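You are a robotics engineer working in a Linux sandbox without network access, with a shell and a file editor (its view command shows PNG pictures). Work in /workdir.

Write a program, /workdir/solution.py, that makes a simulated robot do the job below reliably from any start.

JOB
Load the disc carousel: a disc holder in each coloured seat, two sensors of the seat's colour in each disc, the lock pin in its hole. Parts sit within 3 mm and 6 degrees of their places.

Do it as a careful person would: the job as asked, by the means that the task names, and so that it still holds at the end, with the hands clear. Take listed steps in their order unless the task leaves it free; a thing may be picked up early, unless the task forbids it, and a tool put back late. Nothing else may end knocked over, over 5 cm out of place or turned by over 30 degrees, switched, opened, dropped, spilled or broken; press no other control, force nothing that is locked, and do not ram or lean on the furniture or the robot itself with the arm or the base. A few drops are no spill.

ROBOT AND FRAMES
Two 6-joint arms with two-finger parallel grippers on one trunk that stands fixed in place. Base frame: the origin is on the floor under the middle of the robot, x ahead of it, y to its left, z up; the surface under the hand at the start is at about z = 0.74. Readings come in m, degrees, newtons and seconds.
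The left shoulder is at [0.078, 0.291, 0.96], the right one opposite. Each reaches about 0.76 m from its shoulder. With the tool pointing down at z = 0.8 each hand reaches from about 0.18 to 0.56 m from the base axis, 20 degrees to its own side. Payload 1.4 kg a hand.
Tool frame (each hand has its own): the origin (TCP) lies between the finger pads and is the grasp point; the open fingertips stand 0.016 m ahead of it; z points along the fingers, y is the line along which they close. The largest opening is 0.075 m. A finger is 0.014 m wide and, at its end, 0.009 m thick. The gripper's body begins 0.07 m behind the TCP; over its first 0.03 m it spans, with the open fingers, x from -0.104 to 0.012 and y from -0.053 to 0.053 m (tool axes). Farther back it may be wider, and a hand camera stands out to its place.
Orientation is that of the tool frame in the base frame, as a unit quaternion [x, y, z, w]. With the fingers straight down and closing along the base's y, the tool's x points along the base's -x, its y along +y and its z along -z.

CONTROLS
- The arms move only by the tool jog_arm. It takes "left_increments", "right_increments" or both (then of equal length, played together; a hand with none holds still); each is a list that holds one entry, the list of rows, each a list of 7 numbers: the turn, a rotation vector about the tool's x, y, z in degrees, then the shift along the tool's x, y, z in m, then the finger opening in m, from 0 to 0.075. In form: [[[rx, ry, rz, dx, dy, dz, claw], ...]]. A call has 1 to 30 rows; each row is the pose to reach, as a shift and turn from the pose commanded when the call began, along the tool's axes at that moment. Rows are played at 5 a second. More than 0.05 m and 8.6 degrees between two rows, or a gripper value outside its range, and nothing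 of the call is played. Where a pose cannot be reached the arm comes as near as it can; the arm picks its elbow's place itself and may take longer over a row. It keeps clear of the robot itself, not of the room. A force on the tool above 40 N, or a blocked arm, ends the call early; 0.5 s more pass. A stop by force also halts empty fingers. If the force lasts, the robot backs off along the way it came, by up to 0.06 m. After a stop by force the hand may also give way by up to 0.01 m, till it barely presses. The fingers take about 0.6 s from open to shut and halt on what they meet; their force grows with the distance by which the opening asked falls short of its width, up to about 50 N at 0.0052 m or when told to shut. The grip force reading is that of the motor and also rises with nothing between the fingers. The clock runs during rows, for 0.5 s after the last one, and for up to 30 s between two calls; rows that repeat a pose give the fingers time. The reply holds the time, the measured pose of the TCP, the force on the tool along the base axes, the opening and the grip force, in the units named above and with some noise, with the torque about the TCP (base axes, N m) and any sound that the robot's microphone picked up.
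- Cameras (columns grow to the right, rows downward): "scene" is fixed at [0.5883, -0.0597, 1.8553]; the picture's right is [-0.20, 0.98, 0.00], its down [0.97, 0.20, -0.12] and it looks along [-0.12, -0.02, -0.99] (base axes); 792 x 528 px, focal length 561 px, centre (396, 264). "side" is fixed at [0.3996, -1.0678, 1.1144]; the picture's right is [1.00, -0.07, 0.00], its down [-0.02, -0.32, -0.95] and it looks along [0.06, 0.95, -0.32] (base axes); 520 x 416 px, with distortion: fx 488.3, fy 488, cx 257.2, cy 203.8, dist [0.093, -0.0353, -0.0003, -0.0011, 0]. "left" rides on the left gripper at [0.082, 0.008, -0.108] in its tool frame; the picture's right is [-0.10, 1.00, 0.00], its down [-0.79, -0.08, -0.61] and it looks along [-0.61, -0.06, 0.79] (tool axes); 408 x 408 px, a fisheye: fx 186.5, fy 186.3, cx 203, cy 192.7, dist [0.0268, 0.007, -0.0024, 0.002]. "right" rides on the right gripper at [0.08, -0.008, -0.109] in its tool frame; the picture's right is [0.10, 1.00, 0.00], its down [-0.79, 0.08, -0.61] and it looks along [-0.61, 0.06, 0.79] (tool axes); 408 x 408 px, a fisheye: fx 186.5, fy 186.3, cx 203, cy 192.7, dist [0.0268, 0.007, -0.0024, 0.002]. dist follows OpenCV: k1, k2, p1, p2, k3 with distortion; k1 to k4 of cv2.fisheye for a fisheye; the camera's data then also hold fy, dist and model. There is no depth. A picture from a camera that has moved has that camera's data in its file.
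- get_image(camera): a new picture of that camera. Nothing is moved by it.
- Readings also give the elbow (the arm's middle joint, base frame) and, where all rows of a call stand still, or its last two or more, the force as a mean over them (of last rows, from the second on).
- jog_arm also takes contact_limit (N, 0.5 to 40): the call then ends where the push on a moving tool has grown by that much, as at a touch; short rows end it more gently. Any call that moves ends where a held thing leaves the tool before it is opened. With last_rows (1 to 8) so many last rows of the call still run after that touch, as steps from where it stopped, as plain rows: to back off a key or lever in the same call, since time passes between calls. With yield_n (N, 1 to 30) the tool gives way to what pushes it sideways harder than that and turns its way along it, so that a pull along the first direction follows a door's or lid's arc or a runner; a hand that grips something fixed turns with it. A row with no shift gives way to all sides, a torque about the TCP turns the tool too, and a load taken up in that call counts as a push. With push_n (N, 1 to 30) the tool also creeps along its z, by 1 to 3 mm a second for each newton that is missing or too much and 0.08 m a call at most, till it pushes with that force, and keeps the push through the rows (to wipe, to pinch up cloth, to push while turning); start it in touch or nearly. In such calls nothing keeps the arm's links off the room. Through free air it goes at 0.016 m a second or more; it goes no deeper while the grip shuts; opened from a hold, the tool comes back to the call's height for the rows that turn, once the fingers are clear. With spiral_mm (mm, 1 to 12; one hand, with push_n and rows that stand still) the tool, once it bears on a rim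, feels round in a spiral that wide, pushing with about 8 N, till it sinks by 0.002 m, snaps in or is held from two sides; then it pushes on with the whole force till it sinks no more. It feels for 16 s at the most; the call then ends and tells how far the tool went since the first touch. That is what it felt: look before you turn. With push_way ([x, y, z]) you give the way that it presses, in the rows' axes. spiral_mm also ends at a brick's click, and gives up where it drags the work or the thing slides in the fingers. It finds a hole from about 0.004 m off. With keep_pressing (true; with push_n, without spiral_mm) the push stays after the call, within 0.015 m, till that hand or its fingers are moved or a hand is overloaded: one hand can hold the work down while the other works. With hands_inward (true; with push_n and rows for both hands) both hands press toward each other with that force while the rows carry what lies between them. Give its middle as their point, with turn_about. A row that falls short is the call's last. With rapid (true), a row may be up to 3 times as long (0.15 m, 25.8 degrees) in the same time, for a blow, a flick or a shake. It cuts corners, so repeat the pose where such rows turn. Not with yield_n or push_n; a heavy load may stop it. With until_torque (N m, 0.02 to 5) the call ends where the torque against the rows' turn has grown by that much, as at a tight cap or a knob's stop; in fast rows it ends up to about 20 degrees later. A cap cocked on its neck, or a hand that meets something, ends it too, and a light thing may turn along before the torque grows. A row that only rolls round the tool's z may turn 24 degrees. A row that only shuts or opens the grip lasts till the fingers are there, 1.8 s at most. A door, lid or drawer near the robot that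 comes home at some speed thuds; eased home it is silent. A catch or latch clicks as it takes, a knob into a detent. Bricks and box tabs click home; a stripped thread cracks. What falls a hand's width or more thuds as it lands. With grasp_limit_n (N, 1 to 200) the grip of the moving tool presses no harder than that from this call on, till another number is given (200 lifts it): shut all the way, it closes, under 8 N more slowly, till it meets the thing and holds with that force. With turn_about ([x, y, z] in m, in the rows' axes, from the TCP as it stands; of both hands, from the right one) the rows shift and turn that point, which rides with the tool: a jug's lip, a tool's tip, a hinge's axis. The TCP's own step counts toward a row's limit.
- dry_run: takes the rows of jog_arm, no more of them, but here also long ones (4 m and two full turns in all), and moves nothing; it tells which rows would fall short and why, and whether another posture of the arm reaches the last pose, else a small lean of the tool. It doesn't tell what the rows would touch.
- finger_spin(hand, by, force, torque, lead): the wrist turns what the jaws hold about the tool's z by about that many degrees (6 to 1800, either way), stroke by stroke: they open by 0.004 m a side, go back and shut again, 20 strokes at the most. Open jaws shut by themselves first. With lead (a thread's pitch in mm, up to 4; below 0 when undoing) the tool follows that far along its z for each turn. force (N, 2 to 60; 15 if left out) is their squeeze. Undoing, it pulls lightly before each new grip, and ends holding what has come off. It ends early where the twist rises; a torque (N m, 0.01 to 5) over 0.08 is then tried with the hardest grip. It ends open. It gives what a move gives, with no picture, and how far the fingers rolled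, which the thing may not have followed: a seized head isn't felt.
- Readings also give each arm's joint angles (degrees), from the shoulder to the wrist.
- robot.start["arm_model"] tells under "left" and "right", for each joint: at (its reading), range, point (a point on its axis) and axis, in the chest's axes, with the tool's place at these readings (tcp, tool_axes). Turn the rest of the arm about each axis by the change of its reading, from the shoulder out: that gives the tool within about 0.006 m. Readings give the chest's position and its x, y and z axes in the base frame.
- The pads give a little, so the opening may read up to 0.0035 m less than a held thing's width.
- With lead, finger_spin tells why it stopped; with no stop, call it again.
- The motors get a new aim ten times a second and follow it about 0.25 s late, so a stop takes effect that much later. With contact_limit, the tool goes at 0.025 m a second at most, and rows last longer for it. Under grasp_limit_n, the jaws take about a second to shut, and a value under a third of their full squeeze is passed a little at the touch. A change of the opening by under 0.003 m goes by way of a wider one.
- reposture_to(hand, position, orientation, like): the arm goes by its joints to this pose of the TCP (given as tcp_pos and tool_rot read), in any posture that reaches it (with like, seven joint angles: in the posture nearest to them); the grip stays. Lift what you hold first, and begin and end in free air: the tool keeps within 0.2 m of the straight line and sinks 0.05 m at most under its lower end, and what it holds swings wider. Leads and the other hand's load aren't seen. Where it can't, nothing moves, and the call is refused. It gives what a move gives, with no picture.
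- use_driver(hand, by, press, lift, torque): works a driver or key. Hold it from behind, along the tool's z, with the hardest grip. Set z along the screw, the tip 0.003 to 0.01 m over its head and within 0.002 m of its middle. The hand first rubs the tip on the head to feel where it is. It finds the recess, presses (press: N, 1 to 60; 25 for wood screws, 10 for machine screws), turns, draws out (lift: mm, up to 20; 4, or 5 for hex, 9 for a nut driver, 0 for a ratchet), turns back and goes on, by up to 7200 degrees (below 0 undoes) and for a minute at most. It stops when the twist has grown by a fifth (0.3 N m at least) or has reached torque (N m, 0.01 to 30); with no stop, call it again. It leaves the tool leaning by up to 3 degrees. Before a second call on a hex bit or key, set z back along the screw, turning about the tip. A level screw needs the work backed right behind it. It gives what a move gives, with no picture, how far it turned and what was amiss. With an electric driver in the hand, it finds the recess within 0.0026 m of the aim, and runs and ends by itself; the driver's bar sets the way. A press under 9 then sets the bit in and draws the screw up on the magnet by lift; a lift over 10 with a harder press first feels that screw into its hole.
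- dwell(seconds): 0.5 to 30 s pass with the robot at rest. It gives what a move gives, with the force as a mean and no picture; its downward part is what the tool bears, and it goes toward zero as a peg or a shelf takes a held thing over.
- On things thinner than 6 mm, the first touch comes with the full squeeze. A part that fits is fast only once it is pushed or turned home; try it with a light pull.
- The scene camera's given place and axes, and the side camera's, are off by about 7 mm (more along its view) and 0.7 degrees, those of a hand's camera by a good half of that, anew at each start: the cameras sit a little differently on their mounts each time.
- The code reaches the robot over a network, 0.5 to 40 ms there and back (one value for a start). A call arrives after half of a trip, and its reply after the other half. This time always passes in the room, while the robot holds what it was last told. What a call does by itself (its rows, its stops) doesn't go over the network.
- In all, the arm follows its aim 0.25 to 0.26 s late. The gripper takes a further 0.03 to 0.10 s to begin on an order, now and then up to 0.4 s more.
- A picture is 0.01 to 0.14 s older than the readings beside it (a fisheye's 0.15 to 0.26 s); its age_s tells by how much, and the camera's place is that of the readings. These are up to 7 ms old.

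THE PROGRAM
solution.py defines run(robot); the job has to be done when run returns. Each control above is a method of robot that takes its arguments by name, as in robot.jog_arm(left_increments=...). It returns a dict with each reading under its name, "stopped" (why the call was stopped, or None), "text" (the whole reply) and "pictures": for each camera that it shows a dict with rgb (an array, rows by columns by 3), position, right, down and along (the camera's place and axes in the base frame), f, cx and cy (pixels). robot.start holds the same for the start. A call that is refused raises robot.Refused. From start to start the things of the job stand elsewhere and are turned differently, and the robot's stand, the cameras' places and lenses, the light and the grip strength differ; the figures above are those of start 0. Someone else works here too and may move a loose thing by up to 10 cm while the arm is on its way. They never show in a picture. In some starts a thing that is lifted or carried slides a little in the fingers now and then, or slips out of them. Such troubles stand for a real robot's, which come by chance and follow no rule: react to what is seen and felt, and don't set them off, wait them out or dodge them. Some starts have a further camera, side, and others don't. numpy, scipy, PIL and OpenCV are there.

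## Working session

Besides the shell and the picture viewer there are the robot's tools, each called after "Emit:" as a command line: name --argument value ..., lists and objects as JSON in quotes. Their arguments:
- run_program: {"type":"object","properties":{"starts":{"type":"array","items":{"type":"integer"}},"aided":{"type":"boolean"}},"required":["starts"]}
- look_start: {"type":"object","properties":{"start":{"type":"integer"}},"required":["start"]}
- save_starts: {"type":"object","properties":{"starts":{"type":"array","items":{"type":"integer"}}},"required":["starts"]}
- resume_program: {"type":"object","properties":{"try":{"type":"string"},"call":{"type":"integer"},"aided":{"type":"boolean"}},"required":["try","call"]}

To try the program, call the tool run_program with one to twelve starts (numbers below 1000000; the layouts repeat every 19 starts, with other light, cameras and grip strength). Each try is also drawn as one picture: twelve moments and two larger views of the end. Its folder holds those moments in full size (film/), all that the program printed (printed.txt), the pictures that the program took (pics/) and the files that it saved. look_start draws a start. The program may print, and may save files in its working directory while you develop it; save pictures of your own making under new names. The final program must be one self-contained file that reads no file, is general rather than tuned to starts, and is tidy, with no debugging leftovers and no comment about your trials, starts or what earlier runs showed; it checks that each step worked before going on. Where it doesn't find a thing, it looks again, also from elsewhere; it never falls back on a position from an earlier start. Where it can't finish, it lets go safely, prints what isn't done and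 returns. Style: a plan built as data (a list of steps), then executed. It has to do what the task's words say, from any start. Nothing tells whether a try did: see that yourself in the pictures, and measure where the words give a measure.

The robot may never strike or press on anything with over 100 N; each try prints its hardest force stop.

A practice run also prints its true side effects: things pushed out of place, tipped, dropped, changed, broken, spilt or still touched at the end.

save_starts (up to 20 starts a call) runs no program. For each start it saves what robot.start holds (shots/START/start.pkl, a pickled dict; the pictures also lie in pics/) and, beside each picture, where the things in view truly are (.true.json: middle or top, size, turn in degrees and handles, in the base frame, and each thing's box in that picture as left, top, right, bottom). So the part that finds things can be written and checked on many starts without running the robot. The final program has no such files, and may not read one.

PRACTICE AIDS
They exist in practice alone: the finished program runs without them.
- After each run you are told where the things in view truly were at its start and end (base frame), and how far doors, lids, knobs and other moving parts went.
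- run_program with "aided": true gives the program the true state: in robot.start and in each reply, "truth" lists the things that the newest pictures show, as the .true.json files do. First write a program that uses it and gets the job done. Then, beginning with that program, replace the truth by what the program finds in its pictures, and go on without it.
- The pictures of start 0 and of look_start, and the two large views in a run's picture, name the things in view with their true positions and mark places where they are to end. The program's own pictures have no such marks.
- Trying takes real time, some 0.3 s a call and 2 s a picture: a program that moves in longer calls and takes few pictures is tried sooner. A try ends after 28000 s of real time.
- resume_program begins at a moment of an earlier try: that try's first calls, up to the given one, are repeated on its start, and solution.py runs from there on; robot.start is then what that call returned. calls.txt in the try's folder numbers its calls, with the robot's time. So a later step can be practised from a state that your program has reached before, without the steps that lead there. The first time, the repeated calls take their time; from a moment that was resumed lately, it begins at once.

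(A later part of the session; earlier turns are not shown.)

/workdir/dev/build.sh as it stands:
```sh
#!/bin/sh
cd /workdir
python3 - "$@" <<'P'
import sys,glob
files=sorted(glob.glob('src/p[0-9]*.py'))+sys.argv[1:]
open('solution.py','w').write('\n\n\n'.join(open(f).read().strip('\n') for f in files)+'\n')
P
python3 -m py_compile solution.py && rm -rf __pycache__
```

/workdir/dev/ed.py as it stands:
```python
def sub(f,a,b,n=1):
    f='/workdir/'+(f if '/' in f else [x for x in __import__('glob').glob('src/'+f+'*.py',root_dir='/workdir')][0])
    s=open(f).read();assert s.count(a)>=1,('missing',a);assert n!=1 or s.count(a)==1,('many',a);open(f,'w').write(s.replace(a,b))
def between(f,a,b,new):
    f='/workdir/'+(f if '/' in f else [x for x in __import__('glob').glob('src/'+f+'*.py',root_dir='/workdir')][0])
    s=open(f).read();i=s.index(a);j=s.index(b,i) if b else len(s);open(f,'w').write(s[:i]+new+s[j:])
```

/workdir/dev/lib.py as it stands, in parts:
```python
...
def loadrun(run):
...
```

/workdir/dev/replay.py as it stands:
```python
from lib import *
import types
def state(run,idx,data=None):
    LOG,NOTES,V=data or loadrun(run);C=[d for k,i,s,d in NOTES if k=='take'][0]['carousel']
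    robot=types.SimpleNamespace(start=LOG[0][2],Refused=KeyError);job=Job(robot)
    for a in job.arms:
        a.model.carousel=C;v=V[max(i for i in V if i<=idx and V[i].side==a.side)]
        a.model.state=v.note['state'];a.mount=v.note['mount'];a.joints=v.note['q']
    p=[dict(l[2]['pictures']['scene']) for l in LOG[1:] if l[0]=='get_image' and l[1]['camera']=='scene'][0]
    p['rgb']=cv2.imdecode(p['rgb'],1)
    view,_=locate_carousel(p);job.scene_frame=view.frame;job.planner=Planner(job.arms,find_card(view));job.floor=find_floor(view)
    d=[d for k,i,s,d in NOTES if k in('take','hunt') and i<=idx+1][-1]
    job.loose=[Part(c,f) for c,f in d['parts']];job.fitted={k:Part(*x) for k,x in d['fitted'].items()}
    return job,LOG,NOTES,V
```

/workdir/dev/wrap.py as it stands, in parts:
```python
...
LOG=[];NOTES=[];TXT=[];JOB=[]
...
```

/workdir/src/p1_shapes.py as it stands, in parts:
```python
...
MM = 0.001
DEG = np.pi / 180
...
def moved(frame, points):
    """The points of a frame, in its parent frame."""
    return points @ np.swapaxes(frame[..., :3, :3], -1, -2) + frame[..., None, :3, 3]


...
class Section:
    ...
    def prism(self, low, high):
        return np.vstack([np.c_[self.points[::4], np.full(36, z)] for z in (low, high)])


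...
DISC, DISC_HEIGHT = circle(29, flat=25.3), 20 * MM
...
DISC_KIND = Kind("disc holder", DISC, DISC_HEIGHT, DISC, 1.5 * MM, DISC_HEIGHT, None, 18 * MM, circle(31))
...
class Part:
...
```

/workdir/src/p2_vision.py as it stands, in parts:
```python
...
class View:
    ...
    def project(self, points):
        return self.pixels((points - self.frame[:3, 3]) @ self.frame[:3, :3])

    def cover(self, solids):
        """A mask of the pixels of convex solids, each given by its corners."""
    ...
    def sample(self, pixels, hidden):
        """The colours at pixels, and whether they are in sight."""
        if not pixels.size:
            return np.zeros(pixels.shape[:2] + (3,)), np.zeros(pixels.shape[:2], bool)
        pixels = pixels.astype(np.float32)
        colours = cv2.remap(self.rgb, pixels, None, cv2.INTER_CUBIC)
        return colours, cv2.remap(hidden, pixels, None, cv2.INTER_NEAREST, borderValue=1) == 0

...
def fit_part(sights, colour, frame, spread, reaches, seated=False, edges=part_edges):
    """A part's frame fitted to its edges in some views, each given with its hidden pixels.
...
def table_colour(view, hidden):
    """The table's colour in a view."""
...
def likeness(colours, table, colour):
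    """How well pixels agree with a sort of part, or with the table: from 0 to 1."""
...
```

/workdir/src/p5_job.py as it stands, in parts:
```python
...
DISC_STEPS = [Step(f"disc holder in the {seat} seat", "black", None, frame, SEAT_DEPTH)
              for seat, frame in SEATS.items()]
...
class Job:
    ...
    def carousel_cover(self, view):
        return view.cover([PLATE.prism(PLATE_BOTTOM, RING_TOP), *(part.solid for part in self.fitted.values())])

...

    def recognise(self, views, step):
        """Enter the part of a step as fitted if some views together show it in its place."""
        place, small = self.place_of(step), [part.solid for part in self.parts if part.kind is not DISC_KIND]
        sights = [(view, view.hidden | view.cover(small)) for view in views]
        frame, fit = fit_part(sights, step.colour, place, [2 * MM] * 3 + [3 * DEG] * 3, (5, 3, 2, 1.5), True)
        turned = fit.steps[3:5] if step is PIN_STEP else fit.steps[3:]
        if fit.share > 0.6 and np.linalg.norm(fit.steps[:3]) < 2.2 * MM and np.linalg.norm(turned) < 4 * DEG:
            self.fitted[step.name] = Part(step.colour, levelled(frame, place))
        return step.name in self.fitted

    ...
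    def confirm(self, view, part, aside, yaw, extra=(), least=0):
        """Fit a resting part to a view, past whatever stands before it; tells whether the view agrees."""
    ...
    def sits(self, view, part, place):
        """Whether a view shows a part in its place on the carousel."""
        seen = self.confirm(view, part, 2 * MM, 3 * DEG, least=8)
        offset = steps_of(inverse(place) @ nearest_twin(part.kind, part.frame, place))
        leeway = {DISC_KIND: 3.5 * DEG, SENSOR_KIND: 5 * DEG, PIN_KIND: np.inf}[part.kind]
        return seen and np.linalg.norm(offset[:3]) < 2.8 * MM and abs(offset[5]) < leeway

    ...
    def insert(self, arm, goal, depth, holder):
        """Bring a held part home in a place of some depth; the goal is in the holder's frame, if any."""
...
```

```bash
cd /workdir; cat > tmp/e.py <<'E'
import sys;sys.path.insert(0,'dev')
from ed import *
sub('p5','''    def recognise(self, views, step):''','''    def filled(self, view, place):
        """Whether a view shows a disc's dark top over a seat; an empty seat has much the same outline."""
        hidden = view.hidden | view.cover([part.solid for part in self.parts if part.kind is not DISC_KIND])
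        top = moved(place, DISC.prism(DISC_HEIGHT, DISC_HEIGHT) * (0.8, 0.8, 1))
        colours, seen = view.sample(view.project(top)[None], hidden)
        dark = likeness(colours, table_colour(view, view.hidden | self.carousel_cover(view)), "black")
        return dark[seen].sum() > 0.6 * seen.sum()

    def recognise(self, views, step):''')
sub('p5','''        sights = [(view, view.hidden | view.cover(small)) for view in views]
        frame, fit = fit_part(sights, step.colour''','''        if step in DISC_STEPS and not any(self.filled(view, place) for view in views):
            return False
        sights = [(view, view.hidden | view.cover(small)) for view in views]
        frame, fit = fit_part(sights, step.colour''')
sub('p5','''        seen = self.confirm(view, part, 2 * MM, 3 * DEG, least=8)
''','''        seen = self.confirm(view, part, 2 * MM, 3 * DEG, least=8)
        seen = seen and (part.kind is not DISC_KIND or self.filled(view, place))
''')
E
python3 tmp/e.py; cat > dev/em2.py <<'E'
from replay import *
out=[]
for run in sys.argv[1:]:
    data=loadrun(run);LOG,NOTES,V=data;job=state(run,100,data)[0]
    takes=[(i,d) for k,i,s,d in NOTES if k=='take'];r=[]
    for k,i,s,d in NOTES:
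        if k=='sits' and d['ok'] and d['colour']=='black':
            v=V[i-1];fa=([x for j,x in takes if j>=i]+[takes[-1][1]])[0]['fitted'];job.loose=[];job.fitted={k:Part(*x) for k,x in fa.items()}
            hidden = v.hidden | v.cover([part.solid for part in job.parts if part.kind is not DISC_KIND])
            top = moved(d['place'], DISC.prism(DISC_HEIGHT, DISC_HEIGHT) * (0.8, 0.8, 1))
            colours, seen = v.sample(v.project(top)[None], hidden)
            dark = likeness(colours, table_colour(v, v.hidden | job.carousel_cover(v)), "black")
            r.append((round(float(dark[seen].sum()/max(seen.sum(),1)),2),int(seen.sum()),i-1))
    print(run,len(r),sorted(r)[:3],flush=True)
E
export OMP_NUM_THREADS=1; python3 dev/em2.py 039_{63,64,66,68,69,70,73,74,75,76,77} > tmp/o1.txt 2>&1 & python3 dev/em2.py 038_{54,46,71,56,57,58,59,60,61,62,67,72} > tmp/o2.txt 2>&1; wait; cat tmp/o1.txt tmp/o2.txt
```

```text
039_63 20 [(0.94, 36, 645), (0.95, 38, 685), (0.95, 42, 645)]
039_64 20 [(0.84, 72, 236), (0.94, 72, 232), (0.97, 72, 232)]
039_66 20 [(0.92, 72, 267), (0.97, 40, 768), (0.97, 40, 814)]
039_68 20 [(0.87, 72, 91), (1.0, 30, 802), (1.0, 32, 753)]
039_69 20 [(1.0, 18, 735), (1.0, 18, 779), (1.0, 26, 773)]
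039_70 20 [(0.88, 16, 643), (0.95, 40, 643), (0.95, 40, 682)]
039_73 30 [(0.92, 44, 1235), (0.97, 40, 917), (0.98, 40, 770)]
039_74 20 [(0.98, 72, 260), (1.0, 42, 689), (1.0, 42, 725)]
039_75 20 [(0.94, 24, 282), (0.96, 72, 282), (0.97, 72, 187)]
039_76 20 [(0.93, 36, 863), (0.94, 34, 816), (0.99, 38, 863)]
039_77 20 [(0.92, 26, 680), (0.92, 26, 718), (1.0, 28, 718)]
038_54 30 [(0.85, 42, 1071), (0.91, 46, 1086), (0.92, 46, 1086)]
038_46 20 [(0.94, 36, 682), (0.94, 36, 727), (0.95, 38, 682)]
038_71 20 [(0.87, 72, 89), (1.0, 8, 669), (1.0, 24, 663)]
038_56 20 [(0.93, 42, 755), (0.94, 36, 755), (0.95, 40, 713)]
038_57 20 [(0.67, 48, 719), (0.76, 42, 762), (1.0, 22, 762)]
038_58 20 [(0.9, 72, 92), (0.98, 24, 718), (1.0, 26, 678)]
038_59 20 [(1.0, 12, 668), (1.0, 16, 722), (1.0, 28, 662)]
038_60 20 [(0.89, 38, 683), (0.94, 40, 729), (0.95, 40, 683)]
038_61 20 [(0.97, 72, 268), (0.99, 44, 674), (0.99, 72, 272)]
038_62 20 [(0.86, 20, 706), (0.89, 44, 274), (0.92, 22, 665)]
038_67 20 [(0.89, 38, 757), (0.94, 32, 757), (0.94, 36, 799)]
038_72 20 [(1.0, 40, 702), (1.0, 40, 706), (1.0, 42, 741)]
```

```bash
cd /workdir; ls runs/039_start77 | head -20; ls runs/039_start77/film | head -30; du -sh runs; df -h . | tail -1; sed -n '/^ 617 TROUBLE/,/STEP red sensor in the outer/p' runs/039_start76/log.txt | grep "TAKE\|DOWN\|HUNT\|PUT\|sits"| cut -c1-200; rm -rf tmp/src_040; cp -r src tmp/src_040; sh dev/build.sh dev/wrap.py
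```

```text
calls.txt
film
film.png
log.pkl
log.txt
pics
pics0.pkl
pics1.pkl
printed.txt
solution.py
00_0s.png
01_28s.png
02_66s.png
03_114s.png
04_172s.png
05_243s.png
06_341s.png
07_474s.png
08_652s.png
09_764s.png
10_893s.png
11_1018s.png
6.0G	runs
/dev/vda        252G  7.8G   74G  10% /
 641  HUNT [18.9 76.4 134.8] ['red'] found ['red_[13.1 11.2 55.1][1.0, -0.0, 0.0]/0.83']
 643  TAKE left red_[13.1 11.2 55.1][1.0, -0.0, 0.0]/0.83  tilt 50 w [25.0] pad [7.7 0.0 40.2] skew [0. 0.] cost 5.5 last False
 656  DOWN red[-120.0 165.0 29.0]45/0.00 tilt -40
 673  TAKE right red[-126.5 -139.5 29.0]68/0.94  tilt 16 w [10.6] pad [0.0 0.0 27.6] skew [0. 0.] cost 1.3 last True
 685  PUT [23.5 75.3 57.0]
 703   sits red off [0.7 -1.0 0.0][0.0 0.0 0.0]
```

Emit:
run_program --starts '[73,65,78,79,80,81,86,90,91,92,84,83]'

```text
start 73: the program ran to its end; ended at 1103 s after 758 calls; force stops 0; side effects: none; picture: runs/040_start73/film.png
truly, at the start (base frame, m): disc holder middle [0.277, 0.177, 0.75], turned -124.0 degrees; green-top sensor middle [0.198, -0.27, 0.758], turned -135.0 degrees; green-top sensor middle [0.395, -0.432, 0.758], turned -178.0 degrees; disc holder middle [0.392, 0.162, 0.75], turned 51.0 degrees; blue-top sensor middle [0.588, -0.354, 0.758], turned -150.0 degrees; blue-top sensor middle [0.372, -0.269, 0.758], turned 150.0 degrees; disc holder middle [0.208, 0.011, 0.75], turned 42.0 degrees; purple-top sensor middle [0.441, -0.5, 0.758], turned -145.0 degrees; purple-top sensor middle [0.508, -0.555, 0.758], turned -104.0 degrees; disc holder middle [0.44, 0.056, 0.75], turned 1.0 degrees; red-top sensor middle [0.188, -0.511, 0.758], turned 97.0 degrees; red-top sensor middle [0.284, -0.341, 0.758], turned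 37.0 degrees; disc holder middle [0.288, 0.312, 0.75], turned -3.0 degrees; yellow-top sensor middle [0.171, -0.384, 0.758], turned 64.0 degrees; yellow-top sensor middle [0.434, -0.292, 0.758], turned 13.0 degrees; lock pin middle [0.276, -0.604, 0.763], turned 55.0 degrees
truly, at the end (base frame, m): disc holder middle [0.257, -0.174, 0.796], turned -54.0 degrees; green-top sensor middle [0.245, -0.183, 0.815], turned -56.0 degrees; green-top sensor middle [0.265, -0.167, 0.815], turned 126.0 degrees; disc holder middle [0.357, -0.035, 0.796], turned 162.0 degrees; blue-top sensor middle [0.363, -0.22, 0.815], turned -162.0 degrees; blue-top sensor middle [0.354, -0.196, 0.815], turned -163.0 degrees; disc holder middle [0.357, -0.206, 0.796], turned 18.0 degrees; purple-top sensor middle [0.409, -0.119, 0.815], turned -90.0 degrees; purple-top sensor middle [0.434, -0.12, 0.815], turned -90.0 degrees; disc holder middle [0.42, -0.12, 0.796], turned 90.0 degrees; red-top sensor middle [0.354, -0.045, 0.815], turned 162.0 degrees; red-top sensor middle [0.362, -0.021, 0.815], turned 161.0 degrees; disc holder middle [0.256, -0.067, 0.796], turned -126.0 degrees; yellow-top sensor middle [0.244, -0.058, 0.815], turned 53.0 degrees; yellow-top sensor middle [0.265, -0.073, 0.815], turned 55.0 degrees; lock pin middle [0.214, -0.12, 0.785], turned 159.0 degrees
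the right arm was stopped: out of reach
The carousel is loaded and locked.
real 1557 in calls 1430 calls 759

start 65: the program ran to its end; ended at 1053 s after 735 calls; force stops 0; side effects: none; picture: runs/040_start65/film.png
truly, at the start (base frame, m): disc holder middle [0.247, 0.044, 0.75], turned 167.0 degrees; green-top sensor middle [0.223, -0.305, 0.758], turned 80.0 degrees; green-top sensor middle [0.266, -0.222, 0.758], turned -15.0 degrees; disc holder middle [0.239, 0.201, 0.75], turned -82.0 degrees; blue-top sensor middle [0.525, -0.287, 0.758], turned -88.0 degrees; blue-top sensor middle [0.539, -0.399, 0.758], turned 160.0 degrees; disc holder middle [0.349, 0.119, 0.75], turned -58.0 degrees; purple-top sensor middle [0.428, -0.223, 0.758], turned -11.0 degrees; purple-top sensor middle [0.49, -0.198, 0.758], turned -16.0 degrees; disc holder middle [0.502, 0.199, 0.75], turned -119.0 degrees; red-top sensor middle [0.199, -0.108, 0.758], turned -59.0 degrees; red-top sensor middle [0.427, -0.585, 0.758], turned 114.0 degrees; disc holder middle [0.439, 0.352, 0.75], turned 129.0 degrees; yellow-top sensor middle [0.519, -0.005, 0.758], turned 54.0 degrees; yellow-top sensor middle [0.244, -0.414, 0.758], turned 115.0 degrees; lock pin middle [0.221, -0.243, 0.763], turned -179.0 degrees
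truly, at the end (base frame, m): disc holder middle [0.407, -0.156, 0.796], turned 18.0 degrees; green-top sensor middle [0.295, -0.131, 0.815], turned 127.0 degrees; green-top sensor middle [0.316, -0.116, 0.815], turned 127.0 degrees; disc holder middle [0.306, -0.123, 0.796], turned -54.0 degrees; blue-top sensor middle [0.404, -0.145, 0.815], turned -162.0 degrees; blue-top sensor middle [0.412, -0.169, 0.815], turned -161.0 degrees; disc holder middle [0.47, -0.07, 0.796], turned 90.0 degrees; purple-top sensor middle [0.485, -0.07, 0.815], turned -90.0 degrees; purple-top sensor middle [0.458, -0.07, 0.815], turned 90.0 degrees; disc holder middle [0.306, -0.017, 0.796], turned -126.0 degrees; red-top sensor middle [0.404, 0.004, 0.815], turned -19.0 degrees; red-top sensor middle [0.411, 0.029, 0.815], turned 162.0 degrees; disc holder middle [0.407, 0.015, 0.796], turned 162.0 degrees; yellow-top sensor middle [0.295, -0.008, 0.815], turned -126.0 degrees; yellow-top sensor middle [0.315, -0.023, 0.815], turned 55.0 degrees; lock pin middle [0.264, -0.07, 0.785], turned -90.0 degrees
The carousel is loaded and locked.
real 1414 in calls 1330 calls 736

start 78: the program ran to its end; ended at 973 s after 670 calls; force stops 0; side effects: none; picture: runs/040_start78/film.png
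truly, at the start (base frame, m): disc holder middle [0.608, 0.066, 0.75], turned -32.0 degrees; green-top sensor middle [0.302, -0.5, 0.758], turned -155.0 degrees; green-top sensor middle [0.278, -0.297, 0.758], turned 38.0 degrees; disc holder middle [0.435, 0.401, 0.75], turned -157.0 degrees; blue-top sensor middle [0.594, -0.292, 0.758], turned -134.0 degrees; blue-top sensor middle [0.467, -0.499, 0.758], turned -170.0 degrees; disc holder middle [0.354, 0.228, 0.75], turned 6.0 degrees; purple-top sensor middle [0.484, -0.314, 0.758], turned 120.0 degrees; purple-top sensor middle [0.503, -0.379, 0.758], turned -176.0 degrees; disc holder middle [0.605, 0.205, 0.75], turned 164.0 degrees; red-top sensor middle [0.522, -0.177, 0.758], turned 143.0 degrees; red-top sensor middle [0.289, -0.445, 0.758], turned 108.0 degrees; disc holder middle [0.473, 0.179, 0.75], turned 102.0 degrees; yellow-top sensor middle [0.619, -0.084, 0.758], turned 163.0 degrees; yellow-top sensor middle [0.273, -0.18, 0.758], turned -57.0 degrees; lock pin middle [0.297, -0.133, 0.763], turned 135.0 degrees
truly, at the end (base frame, m): disc holder middle [0.457, -0.106, 0.796], turned 17.0 degrees; green-top sensor middle [0.366, -0.067, 0.815], turned -54.0 degrees; green-top sensor middle [0.345, -0.082, 0.815], turned 126.0 degrees; disc holder middle [0.52, -0.021, 0.796], turned 90.0 degrees; blue-top sensor middle [0.462, -0.12, 0.815], turned -163.0 degrees; blue-top sensor middle [0.455, -0.096, 0.815], turned -164.0 degrees; disc holder middle [0.357, 0.034, 0.796], turned -127.0 degrees; purple-top sensor middle [0.534, -0.021, 0.815], turned 89.0 degrees; purple-top sensor middle [0.509, -0.021, 0.815], turned -90.0 degrees; disc holder middle [0.357, -0.074, 0.796], turned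 -54.0 degrees; red-top sensor middle [0.463, 0.081, 0.815], turned 162.0 degrees; red-top sensor middle [0.454, 0.056, 0.815], turned -17.0 degrees; disc holder middle [0.458, 0.067, 0.796], turned 162.0 degrees; yellow-top sensor middle [0.345, 0.043, 0.815], turned -125.0 degrees; yellow-top sensor middle [0.366, 0.028, 0.815], turned 54.0 degrees; lock pin middle [0.314, -0.02, 0.785], turned 151.0 degrees
the part isn't where it was
The carousel is loaded and locked.
real 1330 in calls 1261 calls 671

start 79: the program ran to its end; ended at 1023 s after 720 calls; force stops 0; side effects: none; picture: runs/040_start79/film.png
truly, at the start (base frame, m): disc holder middle [0.228, 0.121, 0.75], turned -164.0 degrees; green-top sensor middle [0.473, -0.239, 0.758], turned 171.0 degrees; green-top sensor middle [0.23, -0.255, 0.758], turned -41.0 degrees; disc holder middle [0.437, 0.27, 0.75], turned 17.0 degrees; blue-top sensor middle [0.322, -0.216, 0.758], turned -37.0 degrees; blue-top sensor middle [0.524, -0.373, 0.758], turned 26.0 degrees; disc holder middle [0.409, 0.12, 0.75], turned -84.0 degrees; purple-top sensor middle [0.467, -0.352, 0.758], turned 29.0 degrees; purple-top sensor middle [0.248, -0.185, 0.758], turned 104.0 degrees; disc holder middle [0.348, 0.315, 0.75], turned -100.0 degrees; red-top sensor middle [0.481, -0.442, 0.758], turned 51.0 degrees; red-top sensor middle [0.222, -0.321, 0.758], turned 54.0 degrees; disc holder middle [0.496, 0.071, 0.75], turned -13.0 degrees; yellow-top sensor middle [0.303, -0.542, 0.758], turned -147.0 degrees; yellow-top sensor middle [0.229, -0.394, 0.758], turned -56.0 degrees; lock pin middle [0.424, -0.54, 0.763], turned -150.0 degrees
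truly, at the end (base frame, m): disc holder middle [0.47, -0.07, 0.796], turned 90.0 degrees; green-top sensor middle [0.315, -0.116, 0.815], turned -54.0 degrees; green-top sensor middle [0.295, -0.132, 0.815], turned -54.0 degrees; disc holder middle [0.306, -0.123, 0.796], turned -54.0 degrees; blue-top sensor middle [0.412, -0.171, 0.815], turned 19.0 degrees; blue-top sensor middle [0.403, -0.146, 0.815], turned 19.0 degrees; disc holder middle [0.407, 0.016, 0.796], turned 163.0 degrees; purple-top sensor middle [0.485, -0.07, 0.815], turned 90.0 degrees; purple-top sensor middle [0.458, -0.07, 0.815], turned -90.0 degrees; disc holder middle [0.306, -0.017, 0.796], turned -127.0 degrees; red-top sensor middle [0.403, 0.005, 0.815], turned -17.0 degrees; red-top sensor middle [0.412, 0.03, 0.815], turned 162.0 degrees; disc holder middle [0.407, -0.156, 0.796], turned 19.0 degrees; yellow-top sensor middle [0.315, -0.023, 0.815], turned -125.0 degrees; yellow-top sensor middle [0.294, -0.008, 0.815], turned 53.0 degrees; lock pin middle [0.264, -0.07, 0.785], turned -75.0 degrees
The carousel is loaded and locked.
real 1402 in calls 1329 calls 721

start 80: the program ran to its end; ended at 934 s after 674 calls; force stops 0; side effects: none; picture: runs/040_start80/film.png
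truly, at the start (base frame, m): disc holder middle [0.535, -0.109, 0.75], turned 72.0 degrees; green-top sensor middle [0.257, -0.601, 0.758], turned -77.0 degrees; green-top sensor middle [0.46, -0.454, 0.758], turned -81.0 degrees; disc holder middle [0.49, 0.143, 0.75], turned 91.0 degrees; blue-top sensor middle [0.253, -0.283, 0.758], turned -77.0 degrees; blue-top sensor middle [0.444, -0.51, 0.758], turned 53.0 degrees; disc holder middle [0.255, 0.26, 0.75], turned -27.0 degrees; purple-top sensor middle [0.442, -0.596, 0.758], turned 71.0 degrees; purple-top sensor middle [0.476, -0.301, 0.758], turned -152.0 degrees; disc holder middle [0.4, 0.093, 0.75], turned -66.0 degrees; red-top sensor middle [0.537, -0.373, 0.758], turned 53.0 degrees; red-top sensor middle [0.512, -0.477, 0.758], turned -64.0 degrees; disc holder middle [0.53, 0.039, 0.75], turned -127.0 degrees; yellow-top sensor middle [0.209, -0.457, 0.758], turned -125.0 degrees; yellow-top sensor middle [0.216, -0.158, 0.758], turned -79.0 degrees; lock pin middle [0.536, -0.27, 0.763], turned -166.0 degrees
truly, at the end (base frame, m): disc holder middle [0.408, -0.255, 0.796], turned 18.0 degrees; green-top sensor middle [0.316, -0.217, 0.815], turned 126.0 degrees; green-top sensor middle [0.294, -0.232, 0.815], turned -53.0 degrees; disc holder middle [0.407, -0.084, 0.796], turned 162.0 degrees; blue-top sensor middle [0.412, -0.269, 0.815], turned -161.0 degrees; blue-top sensor middle [0.405, -0.244, 0.815], turned -162.0 degrees; disc holder middle [0.308, -0.118, 0.796], turned -126.0 degrees; purple-top sensor middle [0.459, -0.17, 0.815], turned -90.0 degrees; purple-top sensor middle [0.484, -0.171, 0.815], turned -90.0 degrees; disc holder middle [0.47, -0.171, 0.796], turned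 90.0 degrees; red-top sensor middle [0.403, -0.095, 0.815], turned -17.0 degrees; red-top sensor middle [0.412, -0.07, 0.815], turned -17.0 degrees; disc holder middle [0.306, -0.223, 0.796], turned -54.0 degrees; yellow-top sensor middle [0.317, -0.124, 0.815], turned 55.0 degrees; yellow-top sensor middle [0.296, -0.109, 0.815], turned 55.0 degrees; lock pin middle [0.264, -0.17, 0.785], turned -119.0 degrees
The carousel is loaded and locked.
real 1348 in calls 1281 calls 675

start 81: the program ran to its end; ended at 1005 s after 733 calls; force stops 0; side effects: none; picture: runs/040_start81/film.png
truly, at the start (base frame, m): disc holder middle [0.585, 0.099, 0.75], turned -106.0 degrees; green-top sensor middle [0.333, -0.241, 0.758], turned -55.0 degrees; green-top sensor middle [0.497, -0.494, 0.758], turned -42.0 degrees; disc holder middle [0.569, 0.192, 0.75], turned -56.0 degrees; blue-top sensor middle [0.324, -0.592, 0.758], turned 56.0 degrees; blue-top sensor middle [0.269, -0.354, 0.758], turned -83.0 degrees; disc holder middle [0.263, -0.113, 0.75], turned 112.0 degrees; purple-top sensor middle [0.607, -0.456, 0.758], turned -131.0 degrees; purple-top sensor middle [0.438, -0.589, 0.758], turned 95.0 degrees; disc holder middle [0.443, 0.271, 0.75], turned -83.0 degrees; red-top sensor middle [0.309, -0.006, 0.758], turned -147.0 degrees; red-top sensor middle [0.56, -0.531, 0.758], turned -139.0 degrees; disc holder middle [0.394, 0.037, 0.75], turned 86.0 degrees; yellow-top sensor middle [0.617, -0.103, 0.758], turned 9.0 degrees; yellow-top sensor middle [0.586, -0.273, 0.758], turned -71.0 degrees; lock pin middle [0.576, -0.328, 0.763], turned -22.0 degrees
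truly, at the end (base frame, m): disc holder middle [0.357, -0.174, 0.796], turned -54.0 degrees; green-top sensor middle [0.344, -0.182, 0.815], turned 126.0 degrees; green-top sensor middle [0.366, -0.168, 0.815], turned 127.0 degrees; disc holder middle [0.356, -0.067, 0.796], turned -127.0 degrees; blue-top sensor middle [0.455, -0.194, 0.815], turned -163.0 degrees; blue-top sensor middle [0.462, -0.219, 0.815], turned -163.0 degrees; disc holder middle [0.458, -0.205, 0.796], turned 17.0 degrees; purple-top sensor middle [0.535, -0.119, 0.815], turned -90.0 degrees; purple-top sensor middle [0.51, -0.119, 0.815], turned 91.0 degrees; disc holder middle [0.458, -0.034, 0.796], turned 163.0 degrees; red-top sensor middle [0.455, -0.044, 0.815], turned 163.0 degrees; red-top sensor middle [0.462, -0.02, 0.815], turned -16.0 degrees; disc holder middle [0.521, -0.12, 0.796], turned 91.0 degrees; yellow-top sensor middle [0.344, -0.058, 0.815], turned 54.0 degrees; yellow-top sensor middle [0.366, -0.073, 0.815], turned -126.0 degrees; lock pin middle [0.314, -0.12, 0.785], turned 83.0 degrees
the part isn't where it was
The carousel is loaded and locked.
real 1366 in calls 1285 calls 734

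start 86: the program ran to its end; ended at 1054 s after 753 calls; force stops 0; side effects: none; picture: runs/040_start86/film.png
truly, at the start (base frame, m): disc holder middle [0.352, 0.193, 0.75], turned 72.0 degrees; green-top sensor middle [0.464, -0.377, 0.758], turned 111.0 degrees; green-top sensor middle [0.273, -0.208, 0.758], turned 161.0 degrees; disc holder middle [0.583, 0.167, 0.75], turned -142.0 degrees; blue-top sensor middle [0.524, 0.044, 0.758], turned -71.0 degrees; blue-top sensor middle [0.329, -0.563, 0.758], turned 139.0 degrees; disc holder middle [0.565, -0.112, 0.75], turned 1.0 degrees; purple-top sensor middle [0.229, -0.274, 0.758], turned -150.0 degrees; purple-top sensor middle [0.437, -0.432, 0.758], turned 106.0 degrees; disc holder middle [0.346, 0.305, 0.75], turned -31.0 degrees; red-top sensor middle [0.222, -0.422, 0.758], turned 4.0 degrees; red-top sensor middle [0.561, -0.179, 0.758], turned -159.0 degrees; disc holder middle [0.444, 0.136, 0.75], turned -94.0 degrees; yellow-top sensor middle [0.267, -0.17, 0.758], turned -9.0 degrees; yellow-top sensor middle [0.367, -0.515, 0.758], turned -55.0 degrees; lock pin middle [0.55, -0.279, 0.763], turned 175.0 degrees
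truly, at the end (base frame, m): disc holder middle [0.471, -0.071, 0.796], turned 90.0 degrees; green-top sensor middle [0.316, -0.117, 0.815], turned -55.0 degrees; green-top sensor middle [0.294, -0.132, 0.815], turned 126.0 degrees; disc holder middle [0.307, -0.123, 0.796], turned -55.0 degrees; blue-top sensor middle [0.412, -0.17, 0.815], turned 17.0 degrees; blue-top sensor middle [0.404, -0.145, 0.815], turned -163.0 degrees; disc holder middle [0.407, -0.156, 0.796], turned 17.0 degrees; purple-top sensor middle [0.486, -0.071, 0.815], turned 90.0 degrees; purple-top sensor middle [0.46, -0.071, 0.815], turned -90.0 degrees; disc holder middle [0.408, 0.017, 0.796], turned 162.0 degrees; red-top sensor middle [0.413, 0.031, 0.815], turned 162.0 degrees; red-top sensor middle [0.405, 0.006, 0.815], turned 163.0 degrees; disc holder middle [0.307, -0.018, 0.796], turned -125.0 degrees; yellow-top sensor middle [0.295, -0.009, 0.815], turned 54.0 degrees; yellow-top sensor middle [0.316, -0.024, 0.815], turned 55.0 degrees; lock pin middle [0.264, -0.07, 0.785], turned -155.0 degrees
The carousel is loaded and locked.
real 1480 in calls 1405 calls 754

start 90: the program ran to its end; ended at 1118 s after 749 calls; force stops 0; side effects: none; picture: runs/040_start90/film.png
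truly, at the start (base frame, m): disc holder middle [0.308, 0.1, 0.75], turned -179.0 degrees; green-top sensor middle [0.361, -0.469, 0.758], turned 125.0 degrees; green-top sensor middle [0.604, -0.355, 0.758], turned 59.0 degrees; disc holder middle [0.569, 0.095, 0.75], turned -28.0 degrees; blue-top sensor middle [0.499, -0.164, 0.758], turned 13.0 degrees; blue-top sensor middle [0.586, -0.126, 0.758], turned 4.0 degrees; disc holder middle [0.458, 0.442, 0.75], turned 19.0 degrees; purple-top sensor middle [0.274, -0.195, 0.758], turned -165.0 degrees; purple-top sensor middle [0.456, -0.373, 0.758], turned 124.0 degrees; disc holder middle [0.397, 0.311, 0.75], turned 48.0 degrees; red-top sensor middle [0.527, -0.363, 0.758], turned 170.0 degrees; red-top sensor middle [0.332, -0.158, 0.758], turned 53.0 degrees; disc holder middle [0.457, 0.15, 0.75], turned 148.0 degrees; yellow-top sensor middle [0.26, -0.026, 0.758], turned -100.0 degrees; yellow-top sensor middle [0.386, -0.178, 0.758], turned 154.0 degrees; lock pin middle [0.28, -0.386, 0.763], turned 130.0 degrees
truly, at the end (base frame, m): disc holder middle [0.357, 0.032, 0.796], turned -126.0 degrees; green-top sensor middle [0.365, -0.067, 0.815], turned -55.0 degrees; green-top sensor middle [0.343, -0.081, 0.815], turned 125.0 degrees; disc holder middle [0.457, -0.106, 0.796], turned 17.0 degrees; blue-top sensor middle [0.455, -0.095, 0.815], turned -164.0 degrees; blue-top sensor middle [0.462, -0.12, 0.815], turned -162.0 degrees; disc holder middle [0.457, 0.066, 0.796], turned 163.0 degrees; purple-top sensor middle [0.509, -0.02, 0.815], turned 90.0 degrees; purple-top sensor middle [0.534, -0.02, 0.815], turned 90.0 degrees; disc holder middle [0.519, -0.02, 0.796], turned 90.0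 degrees; red-top sensor middle [0.454, 0.056, 0.815], turned 163.0 degrees; red-top sensor middle [0.463, 0.081, 0.815], turned 162.0 degrees; disc holder middle [0.356, -0.073, 0.796], turned -55.0 degrees; yellow-top sensor middle [0.366, 0.026, 0.815], turned -126.0 degrees; yellow-top sensor middle [0.345, 0.042, 0.815], turned -125.0 degrees; lock pin middle [0.314, -0.02, 0.785], turned 175.0 degrees
the part isn't where it was
the part isn't where it was
The carousel is loaded and locked.
real 1468 in calls 1393 calls 750

start 91: the program ran to its end; ended at 1063 s after 764 calls; force stops 0; side effects: none; picture: runs/040_start91/film.png
truly, at the start (base frame, m): disc holder middle [0.311, 0.047, 0.75], turned 41.0 degrees; green-top sensor middle [0.248, -0.244, 0.758], turned 143.0 degrees; green-top sensor middle [0.492, -0.408, 0.758], turned -157.0 degrees; disc holder middle [0.569, 0.16, 0.75], turned -154.0 degrees; blue-top sensor middle [0.445, -0.253, 0.758], turned 175.0 degrees; blue-top sensor middle [0.536, -0.475, 0.758], turned 147.0 degrees; disc holder middle [0.429, 0.101, 0.75], turned 76.0 degrees; purple-top sensor middle [0.603, -0.356, 0.758], turned -174.0 degrees; purple-top sensor middle [0.457, -0.455, 0.758], turned -77.0 degrees; disc holder middle [0.396, 0.267, 0.75], turned 80.0 degrees; red-top sensor middle [0.226, -0.38, 0.758], turned -22.0 degrees; red-top sensor middle [0.318, -0.256, 0.758], turned -30.0 degrees; disc holder middle [0.53, -0.039, 0.75], turned -36.0 degrees; yellow-top sensor middle [0.52, -0.518, 0.758], turned -39.0 degrees; yellow-top sensor middle [0.231, -0.077, 0.758], turned 154.0 degrees; lock pin middle [0.501, -0.236, 0.763], turned 111.0 degrees
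truly, at the end (base frame, m): disc holder middle [0.47, -0.12, 0.796], turned 91.0 degrees; green-top sensor middle [0.295, -0.182, 0.815], turned 126.0 degrees; green-top sensor middle [0.315, -0.167, 0.815], turned -54.0 degrees; disc holder middle [0.306, -0.173, 0.796], turned -54.0 degrees; blue-top sensor middle [0.412, -0.22, 0.815], turned -162.0 degrees; blue-top sensor middle [0.405, -0.195, 0.815], turned -163.0 degrees; disc holder middle [0.306, -0.067, 0.796], turned -126.0 degrees; purple-top sensor middle [0.485, -0.12, 0.815], turned -89.0 degrees; purple-top sensor middle [0.458, -0.121, 0.815], turned 92.0 degrees; disc holder middle [0.407, -0.034, 0.796], turned 162.0 degrees; red-top sensor middle [0.404, -0.045, 0.815], turned -18.0 degrees; red-top sensor middle [0.413, -0.02, 0.815], turned 162.0 degrees; disc holder middle [0.407, -0.206, 0.796], turned 17.0 degrees; yellow-top sensor middle [0.315, -0.073, 0.815], turned 53.0 degrees; yellow-top sensor middle [0.294, -0.058, 0.815], turned 54.0 degrees; lock pin middle [0.264, -0.12, 0.785], turned -145.0 degrees
the part isn't where it was
The carousel is loaded and locked.
real 1523 in calls 1433 calls 765

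start 92: the program ran to its end; ended at 2920 s after 1671 calls; force stops 0; side effects: none; picture: runs/040_start92/film.png
truly, at the start (base frame, m): disc holder middle [0.277, 0.177, 0.75], turned -124.0 degrees; green-top sensor middle [0.199, -0.27, 0.758], turned -135.0 degrees; green-top sensor middle [0.395, -0.432, 0.758], turned -178.0 degrees; disc holder middle [0.392, 0.162, 0.75], turned 51.0 degrees; blue-top sensor middle [0.588, -0.354, 0.758], turned -150.0 degrees; blue-top sensor middle [0.373, -0.269, 0.758], turned 150.0 degrees; disc holder middle [0.208, 0.011, 0.75], turned 42.0 degrees; purple-top sensor middle [0.441, -0.5, 0.758], turned -145.0 degrees; purple-top sensor middle [0.508, -0.555, 0.758], turned -104.0 degrees; disc holder middle [0.44, 0.057, 0.75], turned 1.0 degrees; red-top sensor middle [0.188, -0.511, 0.758], turned 97.0 degrees; red-top sensor middle [0.284, -0.341, 0.758], turned 37.0 degrees; disc holder middle [0.287, 0.312, 0.75], turned -3.0 degrees; yellow-top sensor middle [0.172, -0.383, 0.758], turned 64.0 degrees; yellow-top sensor middle [0.434, -0.292, 0.758], turned 13.0 degrees; lock pin middle [0.276, -0.603, 0.763], turned 55.0 degrees
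truly, at the end (base frame, m): disc holder middle [0.257, -0.067, 0.796], turned -126.0 degrees; green-top sensor middle [0.245, -0.183, 0.815], turned -53.0 degrees; green-top sensor middle [0.266, -0.166, 0.815], turned 127.0 degrees; disc holder middle [0.257, -0.174, 0.796], turned -53.0 degrees; blue-top sensor middle [0.362, -0.22, 0.815], turned -161.0 degrees; blue-top sensor middle [0.354, -0.195, 0.815], turned -164.0 degrees; disc holder middle [0.358, -0.206, 0.796], turned 17.0 degrees; purple-top sensor middle [0.409, -0.12, 0.815], turned -90.0 degrees; purple-top sensor middle [0.435, -0.12, 0.815], turned -90.0 degrees; disc holder middle [0.42, -0.12, 0.796], turned 90.0 degrees; red-top sensor middle [0.353, -0.045, 0.815], turned 162.0 degrees; red-top sensor middle [0.361, -0.02, 0.815], turned 162.0 degrees; disc holder middle [0.357, -0.034, 0.796], turned 162.0 degrees; yellow-top sensor middle [0.172, -0.383, 0.758], turned 64.0 degrees; yellow-top sensor middle [0.266, -0.073, 0.815], turned 55.0 degrees; lock pin middle [0.214, -0.12, 0.785], turned -3.0 degrees
the left arm was stopped: stopped in row 8 (left hand): the held thing left the tool; the commanded pose is now the measured one
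Not done: yellow sensor in the outer slot
real 3224 in calls 2799 calls 1672

start 84: the program ran to its end; ended at 1122 s after 798 calls; force stops 0; side effects: none; picture: runs/040_start84/film.png
truly, at the start (base frame, m): disc holder middle [0.247, 0.044, 0.75], turned 167.0 degrees; green-top sensor middle [0.223, -0.305, 0.758], turned 80.0 degrees; green-top sensor middle [0.266, -0.222, 0.758], turned -15.0 degrees; disc holder middle [0.239, 0.202, 0.75], turned -82.0 degrees; blue-top sensor middle [0.525, -0.287, 0.758], turned -88.0 degrees; blue-top sensor middle [0.539, -0.399, 0.758], turned 160.0 degrees; disc holder middle [0.349, 0.119, 0.75], turned -58.0 degrees; purple-top sensor middle [0.428, -0.223, 0.758], turned -11.0 degrees; purple-top sensor middle [0.49, -0.198, 0.758], turned -16.0 degrees; disc holder middle [0.502, 0.2, 0.75], turned -119.0 degrees; red-top sensor middle [0.199, -0.108, 0.758], turned -59.0 degrees; red-top sensor middle [0.427, -0.584, 0.758], turned 114.0 degrees; disc holder middle [0.438, 0.352, 0.75], turned 129.0 degrees; yellow-top sensor middle [0.519, -0.005, 0.758], turned 54.0 degrees; yellow-top sensor middle [0.244, -0.414, 0.758], turned 115.0 degrees; lock pin middle [0.221, -0.243, 0.763], turned -179.0 degrees
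truly, at the end (base frame, m): disc holder middle [0.408, -0.156, 0.796], turned 18.0 degrees; green-top sensor middle [0.295, -0.132, 0.815], turned 126.0 degrees; green-top sensor middle [0.316, -0.116, 0.815], turned 126.0 degrees; disc holder middle [0.407, 0.015, 0.796], turned 162.0 degrees; blue-top sensor middle [0.405, -0.145, 0.815], turned -161.0 degrees; blue-top sensor middle [0.413, -0.169, 0.815], turned -162.0 degrees; disc holder middle [0.47, -0.07, 0.796], turned 90.0 degrees; purple-top sensor middle [0.484, -0.07, 0.815], turned -90.0 degrees; purple-top sensor middle [0.459, -0.07, 0.815], turned 90.0 degrees; disc holder middle [0.306, -0.123, 0.796], turned -54.0 degrees; red-top sensor middle [0.404, 0.004, 0.815], turned -17.0 degrees; red-top sensor middle [0.411, 0.03, 0.815], turned 163.0 degrees; disc holder middle [0.306, -0.017, 0.796], turned -127.0 degrees; yellow-top sensor middle [0.294, -0.007, 0.815], turned -126.0 degrees; yellow-top sensor middle [0.316, -0.023, 0.815], turned 53.0 degrees; lock pin middle [0.264, -0.07, 0.785], turned -88.0 degrees
the left arm was stopped: stopped in row 6 (left hand): the held thing left the tool; the commanded pose is now the measured one
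the left arm was stopped: stopped in row 11 (left hand): the held thing left the tool; the commanded pose is now the measured one
The carousel is loaded and locked.
real 1470 in calls 1378 calls 799

start 83: the program ran to its end; ended at 1004 s after 716 calls; force stops 0; side effects: none; picture: runs/040_start83/film.png
truly, at the start (base frame, m): disc holder middle [0.34, 0.033, 0.75], turned -28.0 degrees; green-top sensor middle [0.222, -0.279, 0.758], turned 30.0 degrees; green-top sensor middle [0.472, -0.509, 0.758], turned -61.0 degrees; disc holder middle [0.555, 0.162, 0.75], turned -115.0 degrees; blue-top sensor middle [0.498, -0.268, 0.758], turned 57.0 degrees; blue-top sensor middle [0.227, -0.355, 0.758], turned 126.0 degrees; disc holder middle [0.541, -0.132, 0.75], turned -54.0 degrees; purple-top sensor middle [0.227, -0.519, 0.758], turned 28.0 degrees; purple-top sensor middle [0.304, -0.657, 0.758], turned -3.0 degrees; disc holder middle [0.237, 0.113, 0.75], turned 160.0 degrees; red-top sensor middle [0.523, -0.591, 0.758], turned -104.0 degrees; red-top sensor middle [0.327, -0.318, 0.758], turned -163.0 degrees; disc holder middle [0.45, -0.016, 0.75], turned -114.0 degrees; yellow-top sensor middle [0.274, -0.277, 0.758], turned 154.0 degrees; yellow-top sensor middle [0.327, -0.398, 0.758], turned -165.0 degrees; lock pin middle [0.564, -0.374, 0.763], turned -50.0 degrees
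truly, at the end (base frame, m): disc holder middle [0.408, -0.084, 0.796], turned 162.0 degrees; green-top sensor middle [0.295, -0.233, 0.815], turned 128.0 degrees; green-top sensor middle [0.317, -0.217, 0.815], turned 128.0 degrees; disc holder middle [0.306, -0.117, 0.796], turned -126.0 degrees; blue-top sensor middle [0.413, -0.27, 0.815], turned 18.0 degrees; blue-top sensor middle [0.404, -0.245, 0.815], turned -162.0 degrees; disc holder middle [0.408, -0.256, 0.796], turned 17.0 degrees; purple-top sensor middle [0.46, -0.171, 0.815], turned -90.0 degrees; purple-top sensor middle [0.486, -0.17, 0.815], turned 90.0 degrees; disc holder middle [0.471, -0.171, 0.796], turned 90.0 degrees; red-top sensor middle [0.404, -0.094, 0.815], turned -19.0 degrees; red-top sensor middle [0.413, -0.069, 0.815], turned -18.0 degrees; disc holder middle [0.307, -0.224, 0.796], turned -53.0 degrees; yellow-top sensor middle [0.294, -0.108, 0.815], turned 54.0 degrees; yellow-top sensor middle [0.315, -0.123, 0.815], turned -126.0 degrees; lock pin middle [0.264, -0.17, 0.785], turned 41.0 degrees
the part isn't where it was
The carousel is loaded and locked.
real 1388 in calls 1277 calls 717
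```

```bash
cd /workdir; grep "STEP\|TAKE\|DRAG\|DOWN\|HUNT\|stray\|TROUBLE\|GAVE\|TEXT" runs/040_start92/log.txt | cut -c1-330 | awk 'NR<=26' ; echo ...; grep "STEP\|TAKE\|DRAG\|DOWN\|HUNT\|stray\|TROUBLE\|GAVE\|TEXT" runs/040_start92/log.txt | sed -n '/yellow sensor in the inner/,$p' | cut -c1-200 | head -30; grep -B2 -A3 TROUBLE runs/040_start73/log.txt | cut -c1-200
```

```text
  71  HUNT [-120.0 0.0 0.0] ['yellow'] found []
  83  HUNT [140.0 0.0 0.0] ['yellow'] found []
  95  HUNT [-120.0 -240.0 0.0] ['yellow'] found []
 109  HUNT [-120.0 240.0 0.0] ['yellow'] found []
 123   stray yel[227.0 -81.5 29.0]159/0.41
 135  HUNT [140.0 -240.0 0.0] ['yellow'] found []
 149  HUNT [140.0 240.0 0.0] ['yellow'] found []
 163  HUNT [-120.0 -480.0 0.0] ['yellow'] found []
 177  HUNT [-120.0 480.0 0.0] ['yellow'] found []
 191  HUNT [140.0 -480.0 0.0] ['yellow'] found []
 205  HUNT [140.0 480.0 0.0] ['yellow'] found []
 205 STEP disc holder in the purple seat loose [('blu', 0.93), ('pur', 0.92), ('pur', 0.93), ('gre', 0.87), ('red', 0.79), ('yel', 0.87), ('blu', 0.95), ('bla', 0.73), ('bla', 0.71), ('bla', 0.83), ('bla', 0.89), ('bla', 0.89), ('gre', 0.93), ('red', 0.92), ('ora', 0.85)]
 207  TAKE right bla[110.4 174.1 10.8]-88/0.83  tilt 0 w [58.0] pad [0.0 0.0 21.0] skew [0. 0.] cost 4.0 last True
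 254  HUNT [-120.0 0.0 0.0] ['yellow'] found []
 266  HUNT [140.0 0.0 0.0] ['yellow'] found []
 278  HUNT [-120.0 -240.0 0.0] ['yellow'] found []
 292  HUNT [-120.0 240.0 0.0] ['yellow'] found []
 306   stray yel[226.4 -81.2 29.0]154/0.40
 318  HUNT [140.0 -240.0 0.0] ['yellow'] found []
 332  HUNT [140.0 240.0 0.0] ['yellow'] found []
 346  HUNT [-120.0 -480.0 0.0] ['yellow'] found []
 360  HUNT [-120.0 480.0 0.0] ['yellow'] found []
 374  HUNT [140.0 -480.0 0.0] ['yellow'] found []
 388  HUNT [140.0 480.0 0.0] ['yellow'] found []
 388 STEP disc holder in the red seat loose 14
 388  TAKE left bla[-42.5 437.1 10.8]-92/0.73  tilt 0 w [58.0] pad [0.0 0.0 18.0] skew [0. 0.] cost 3.8 last True
...
1085 STEP yellow sensor in the inner slot loose 2
1085  TAKE right yel[105.9 -174.5 29.0]103/0.79  tilt 0 w [10.6] pad [0.0 0.0 26.0] skew [0. 0.] cost 0.5 last True
1116 STEP yellow sensor in the outer slot loose 1
1116 GAVE UP ['ora[-53.7 -485.9 33.8]0/0.85']
1127 STEP yellow sensor in the outer slot loose 1
1127 GAVE UP ['ora[-53.7 -485.9 33.8]0/0.85']
1150  HUNT [-120.0 0.0 0.0] ['yellow'] found []
1162  HUNT [140.0 0.0 0.0] ['yellow'] found []
1174  HUNT [-120.0 -240.0 0.0] ['yellow'] found []
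1188  HUNT [-120.0 240.0 0.0] ['yellow'] found []
1202   stray yel[227.0 -81.9 29.0]158/0.42
1214  HUNT [140.0 -240.0 0.0] ['yellow'] found []
1228  HUNT [140.0 240.0 0.0] ['yellow'] found []
1242  HUNT [-120.0 -480.0 0.0] ['yellow'] found []
1256  HUNT [-120.0 480.0 0.0] ['yellow'] found []
1270  HUNT [140.0 -480.0 0.0] ['yellow'] found []
1284  HUNT [140.0 480.0 0.0] ['yellow'] found []
1284 STEP yellow sensor in the outer slot loose 1
1284 GAVE UP ['ora[-53.7 -485.9 33.8]0/0.85']
1284 STEP lock pin in its hole loose 1
1286  TAKE right ora[-53.7 -485.9 33.8]0/0.85  tilt 0 w [22.2] pad [0.0 0.0 39.0] skew [0. 0.] cost 9.5 last False
1299  DOWN ora[-75.0 180.0 33.8]0/0.00 tilt 0
1330  HUNT [-120.0 0.0 0.0] ['yellow'] found []
1342  HUNT [140.0 0.0 0.0] ['yellow'] found []
1354  HUNT [-120.0 -240.0 0.0] ['yellow'] found []
1368  HUNT [-120.0 240.0 0.0] ['yellow'] found []
1382   stray yel[227.3 -81.5 29.0]159/0.42
1394   stray yel[225.7 -84.1 29.0]-22/0.33
1394  HUNT [140.0 -240.0 0.0] ['yellow'] found []
1408  HUNT [140.0 240.0 0.0] ['yellow'] found []
 608  TAKE right yel[-158.4 -264.6 29.0]152/0.88 ROUGH tilt -32 w [25.0] pad [-4.6 -1.9 35.3] skew [0. 0.] cost 16.3 last False
 609 TEXT {'right hand out of reach, approached as far as the arm can': "row 25 (row 25: the arm would meet the robot's body; short by 0.017 m and 0.0 degrees)"}
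 610 TROUBLE the right arm was stopped: out of reach
 610  TAKE right yel[-158.4 -264.6 29.0]152/0.88 ROUGH tilt -32 w [24.0] pad [-4.3 -2.5 35.3] skew [0. 0.] cost 22.3 last False
 614   look r True 123 0.97 tip moved [-0.1 0.3 0.2] q [-18, 25, 127, 57, 101, -18]
 614     refit yellow 42/42 [0.0 0.0 0.0][0.0 0.0 -0.1] at [-158.5 -264.1 0.0] 155.7
```

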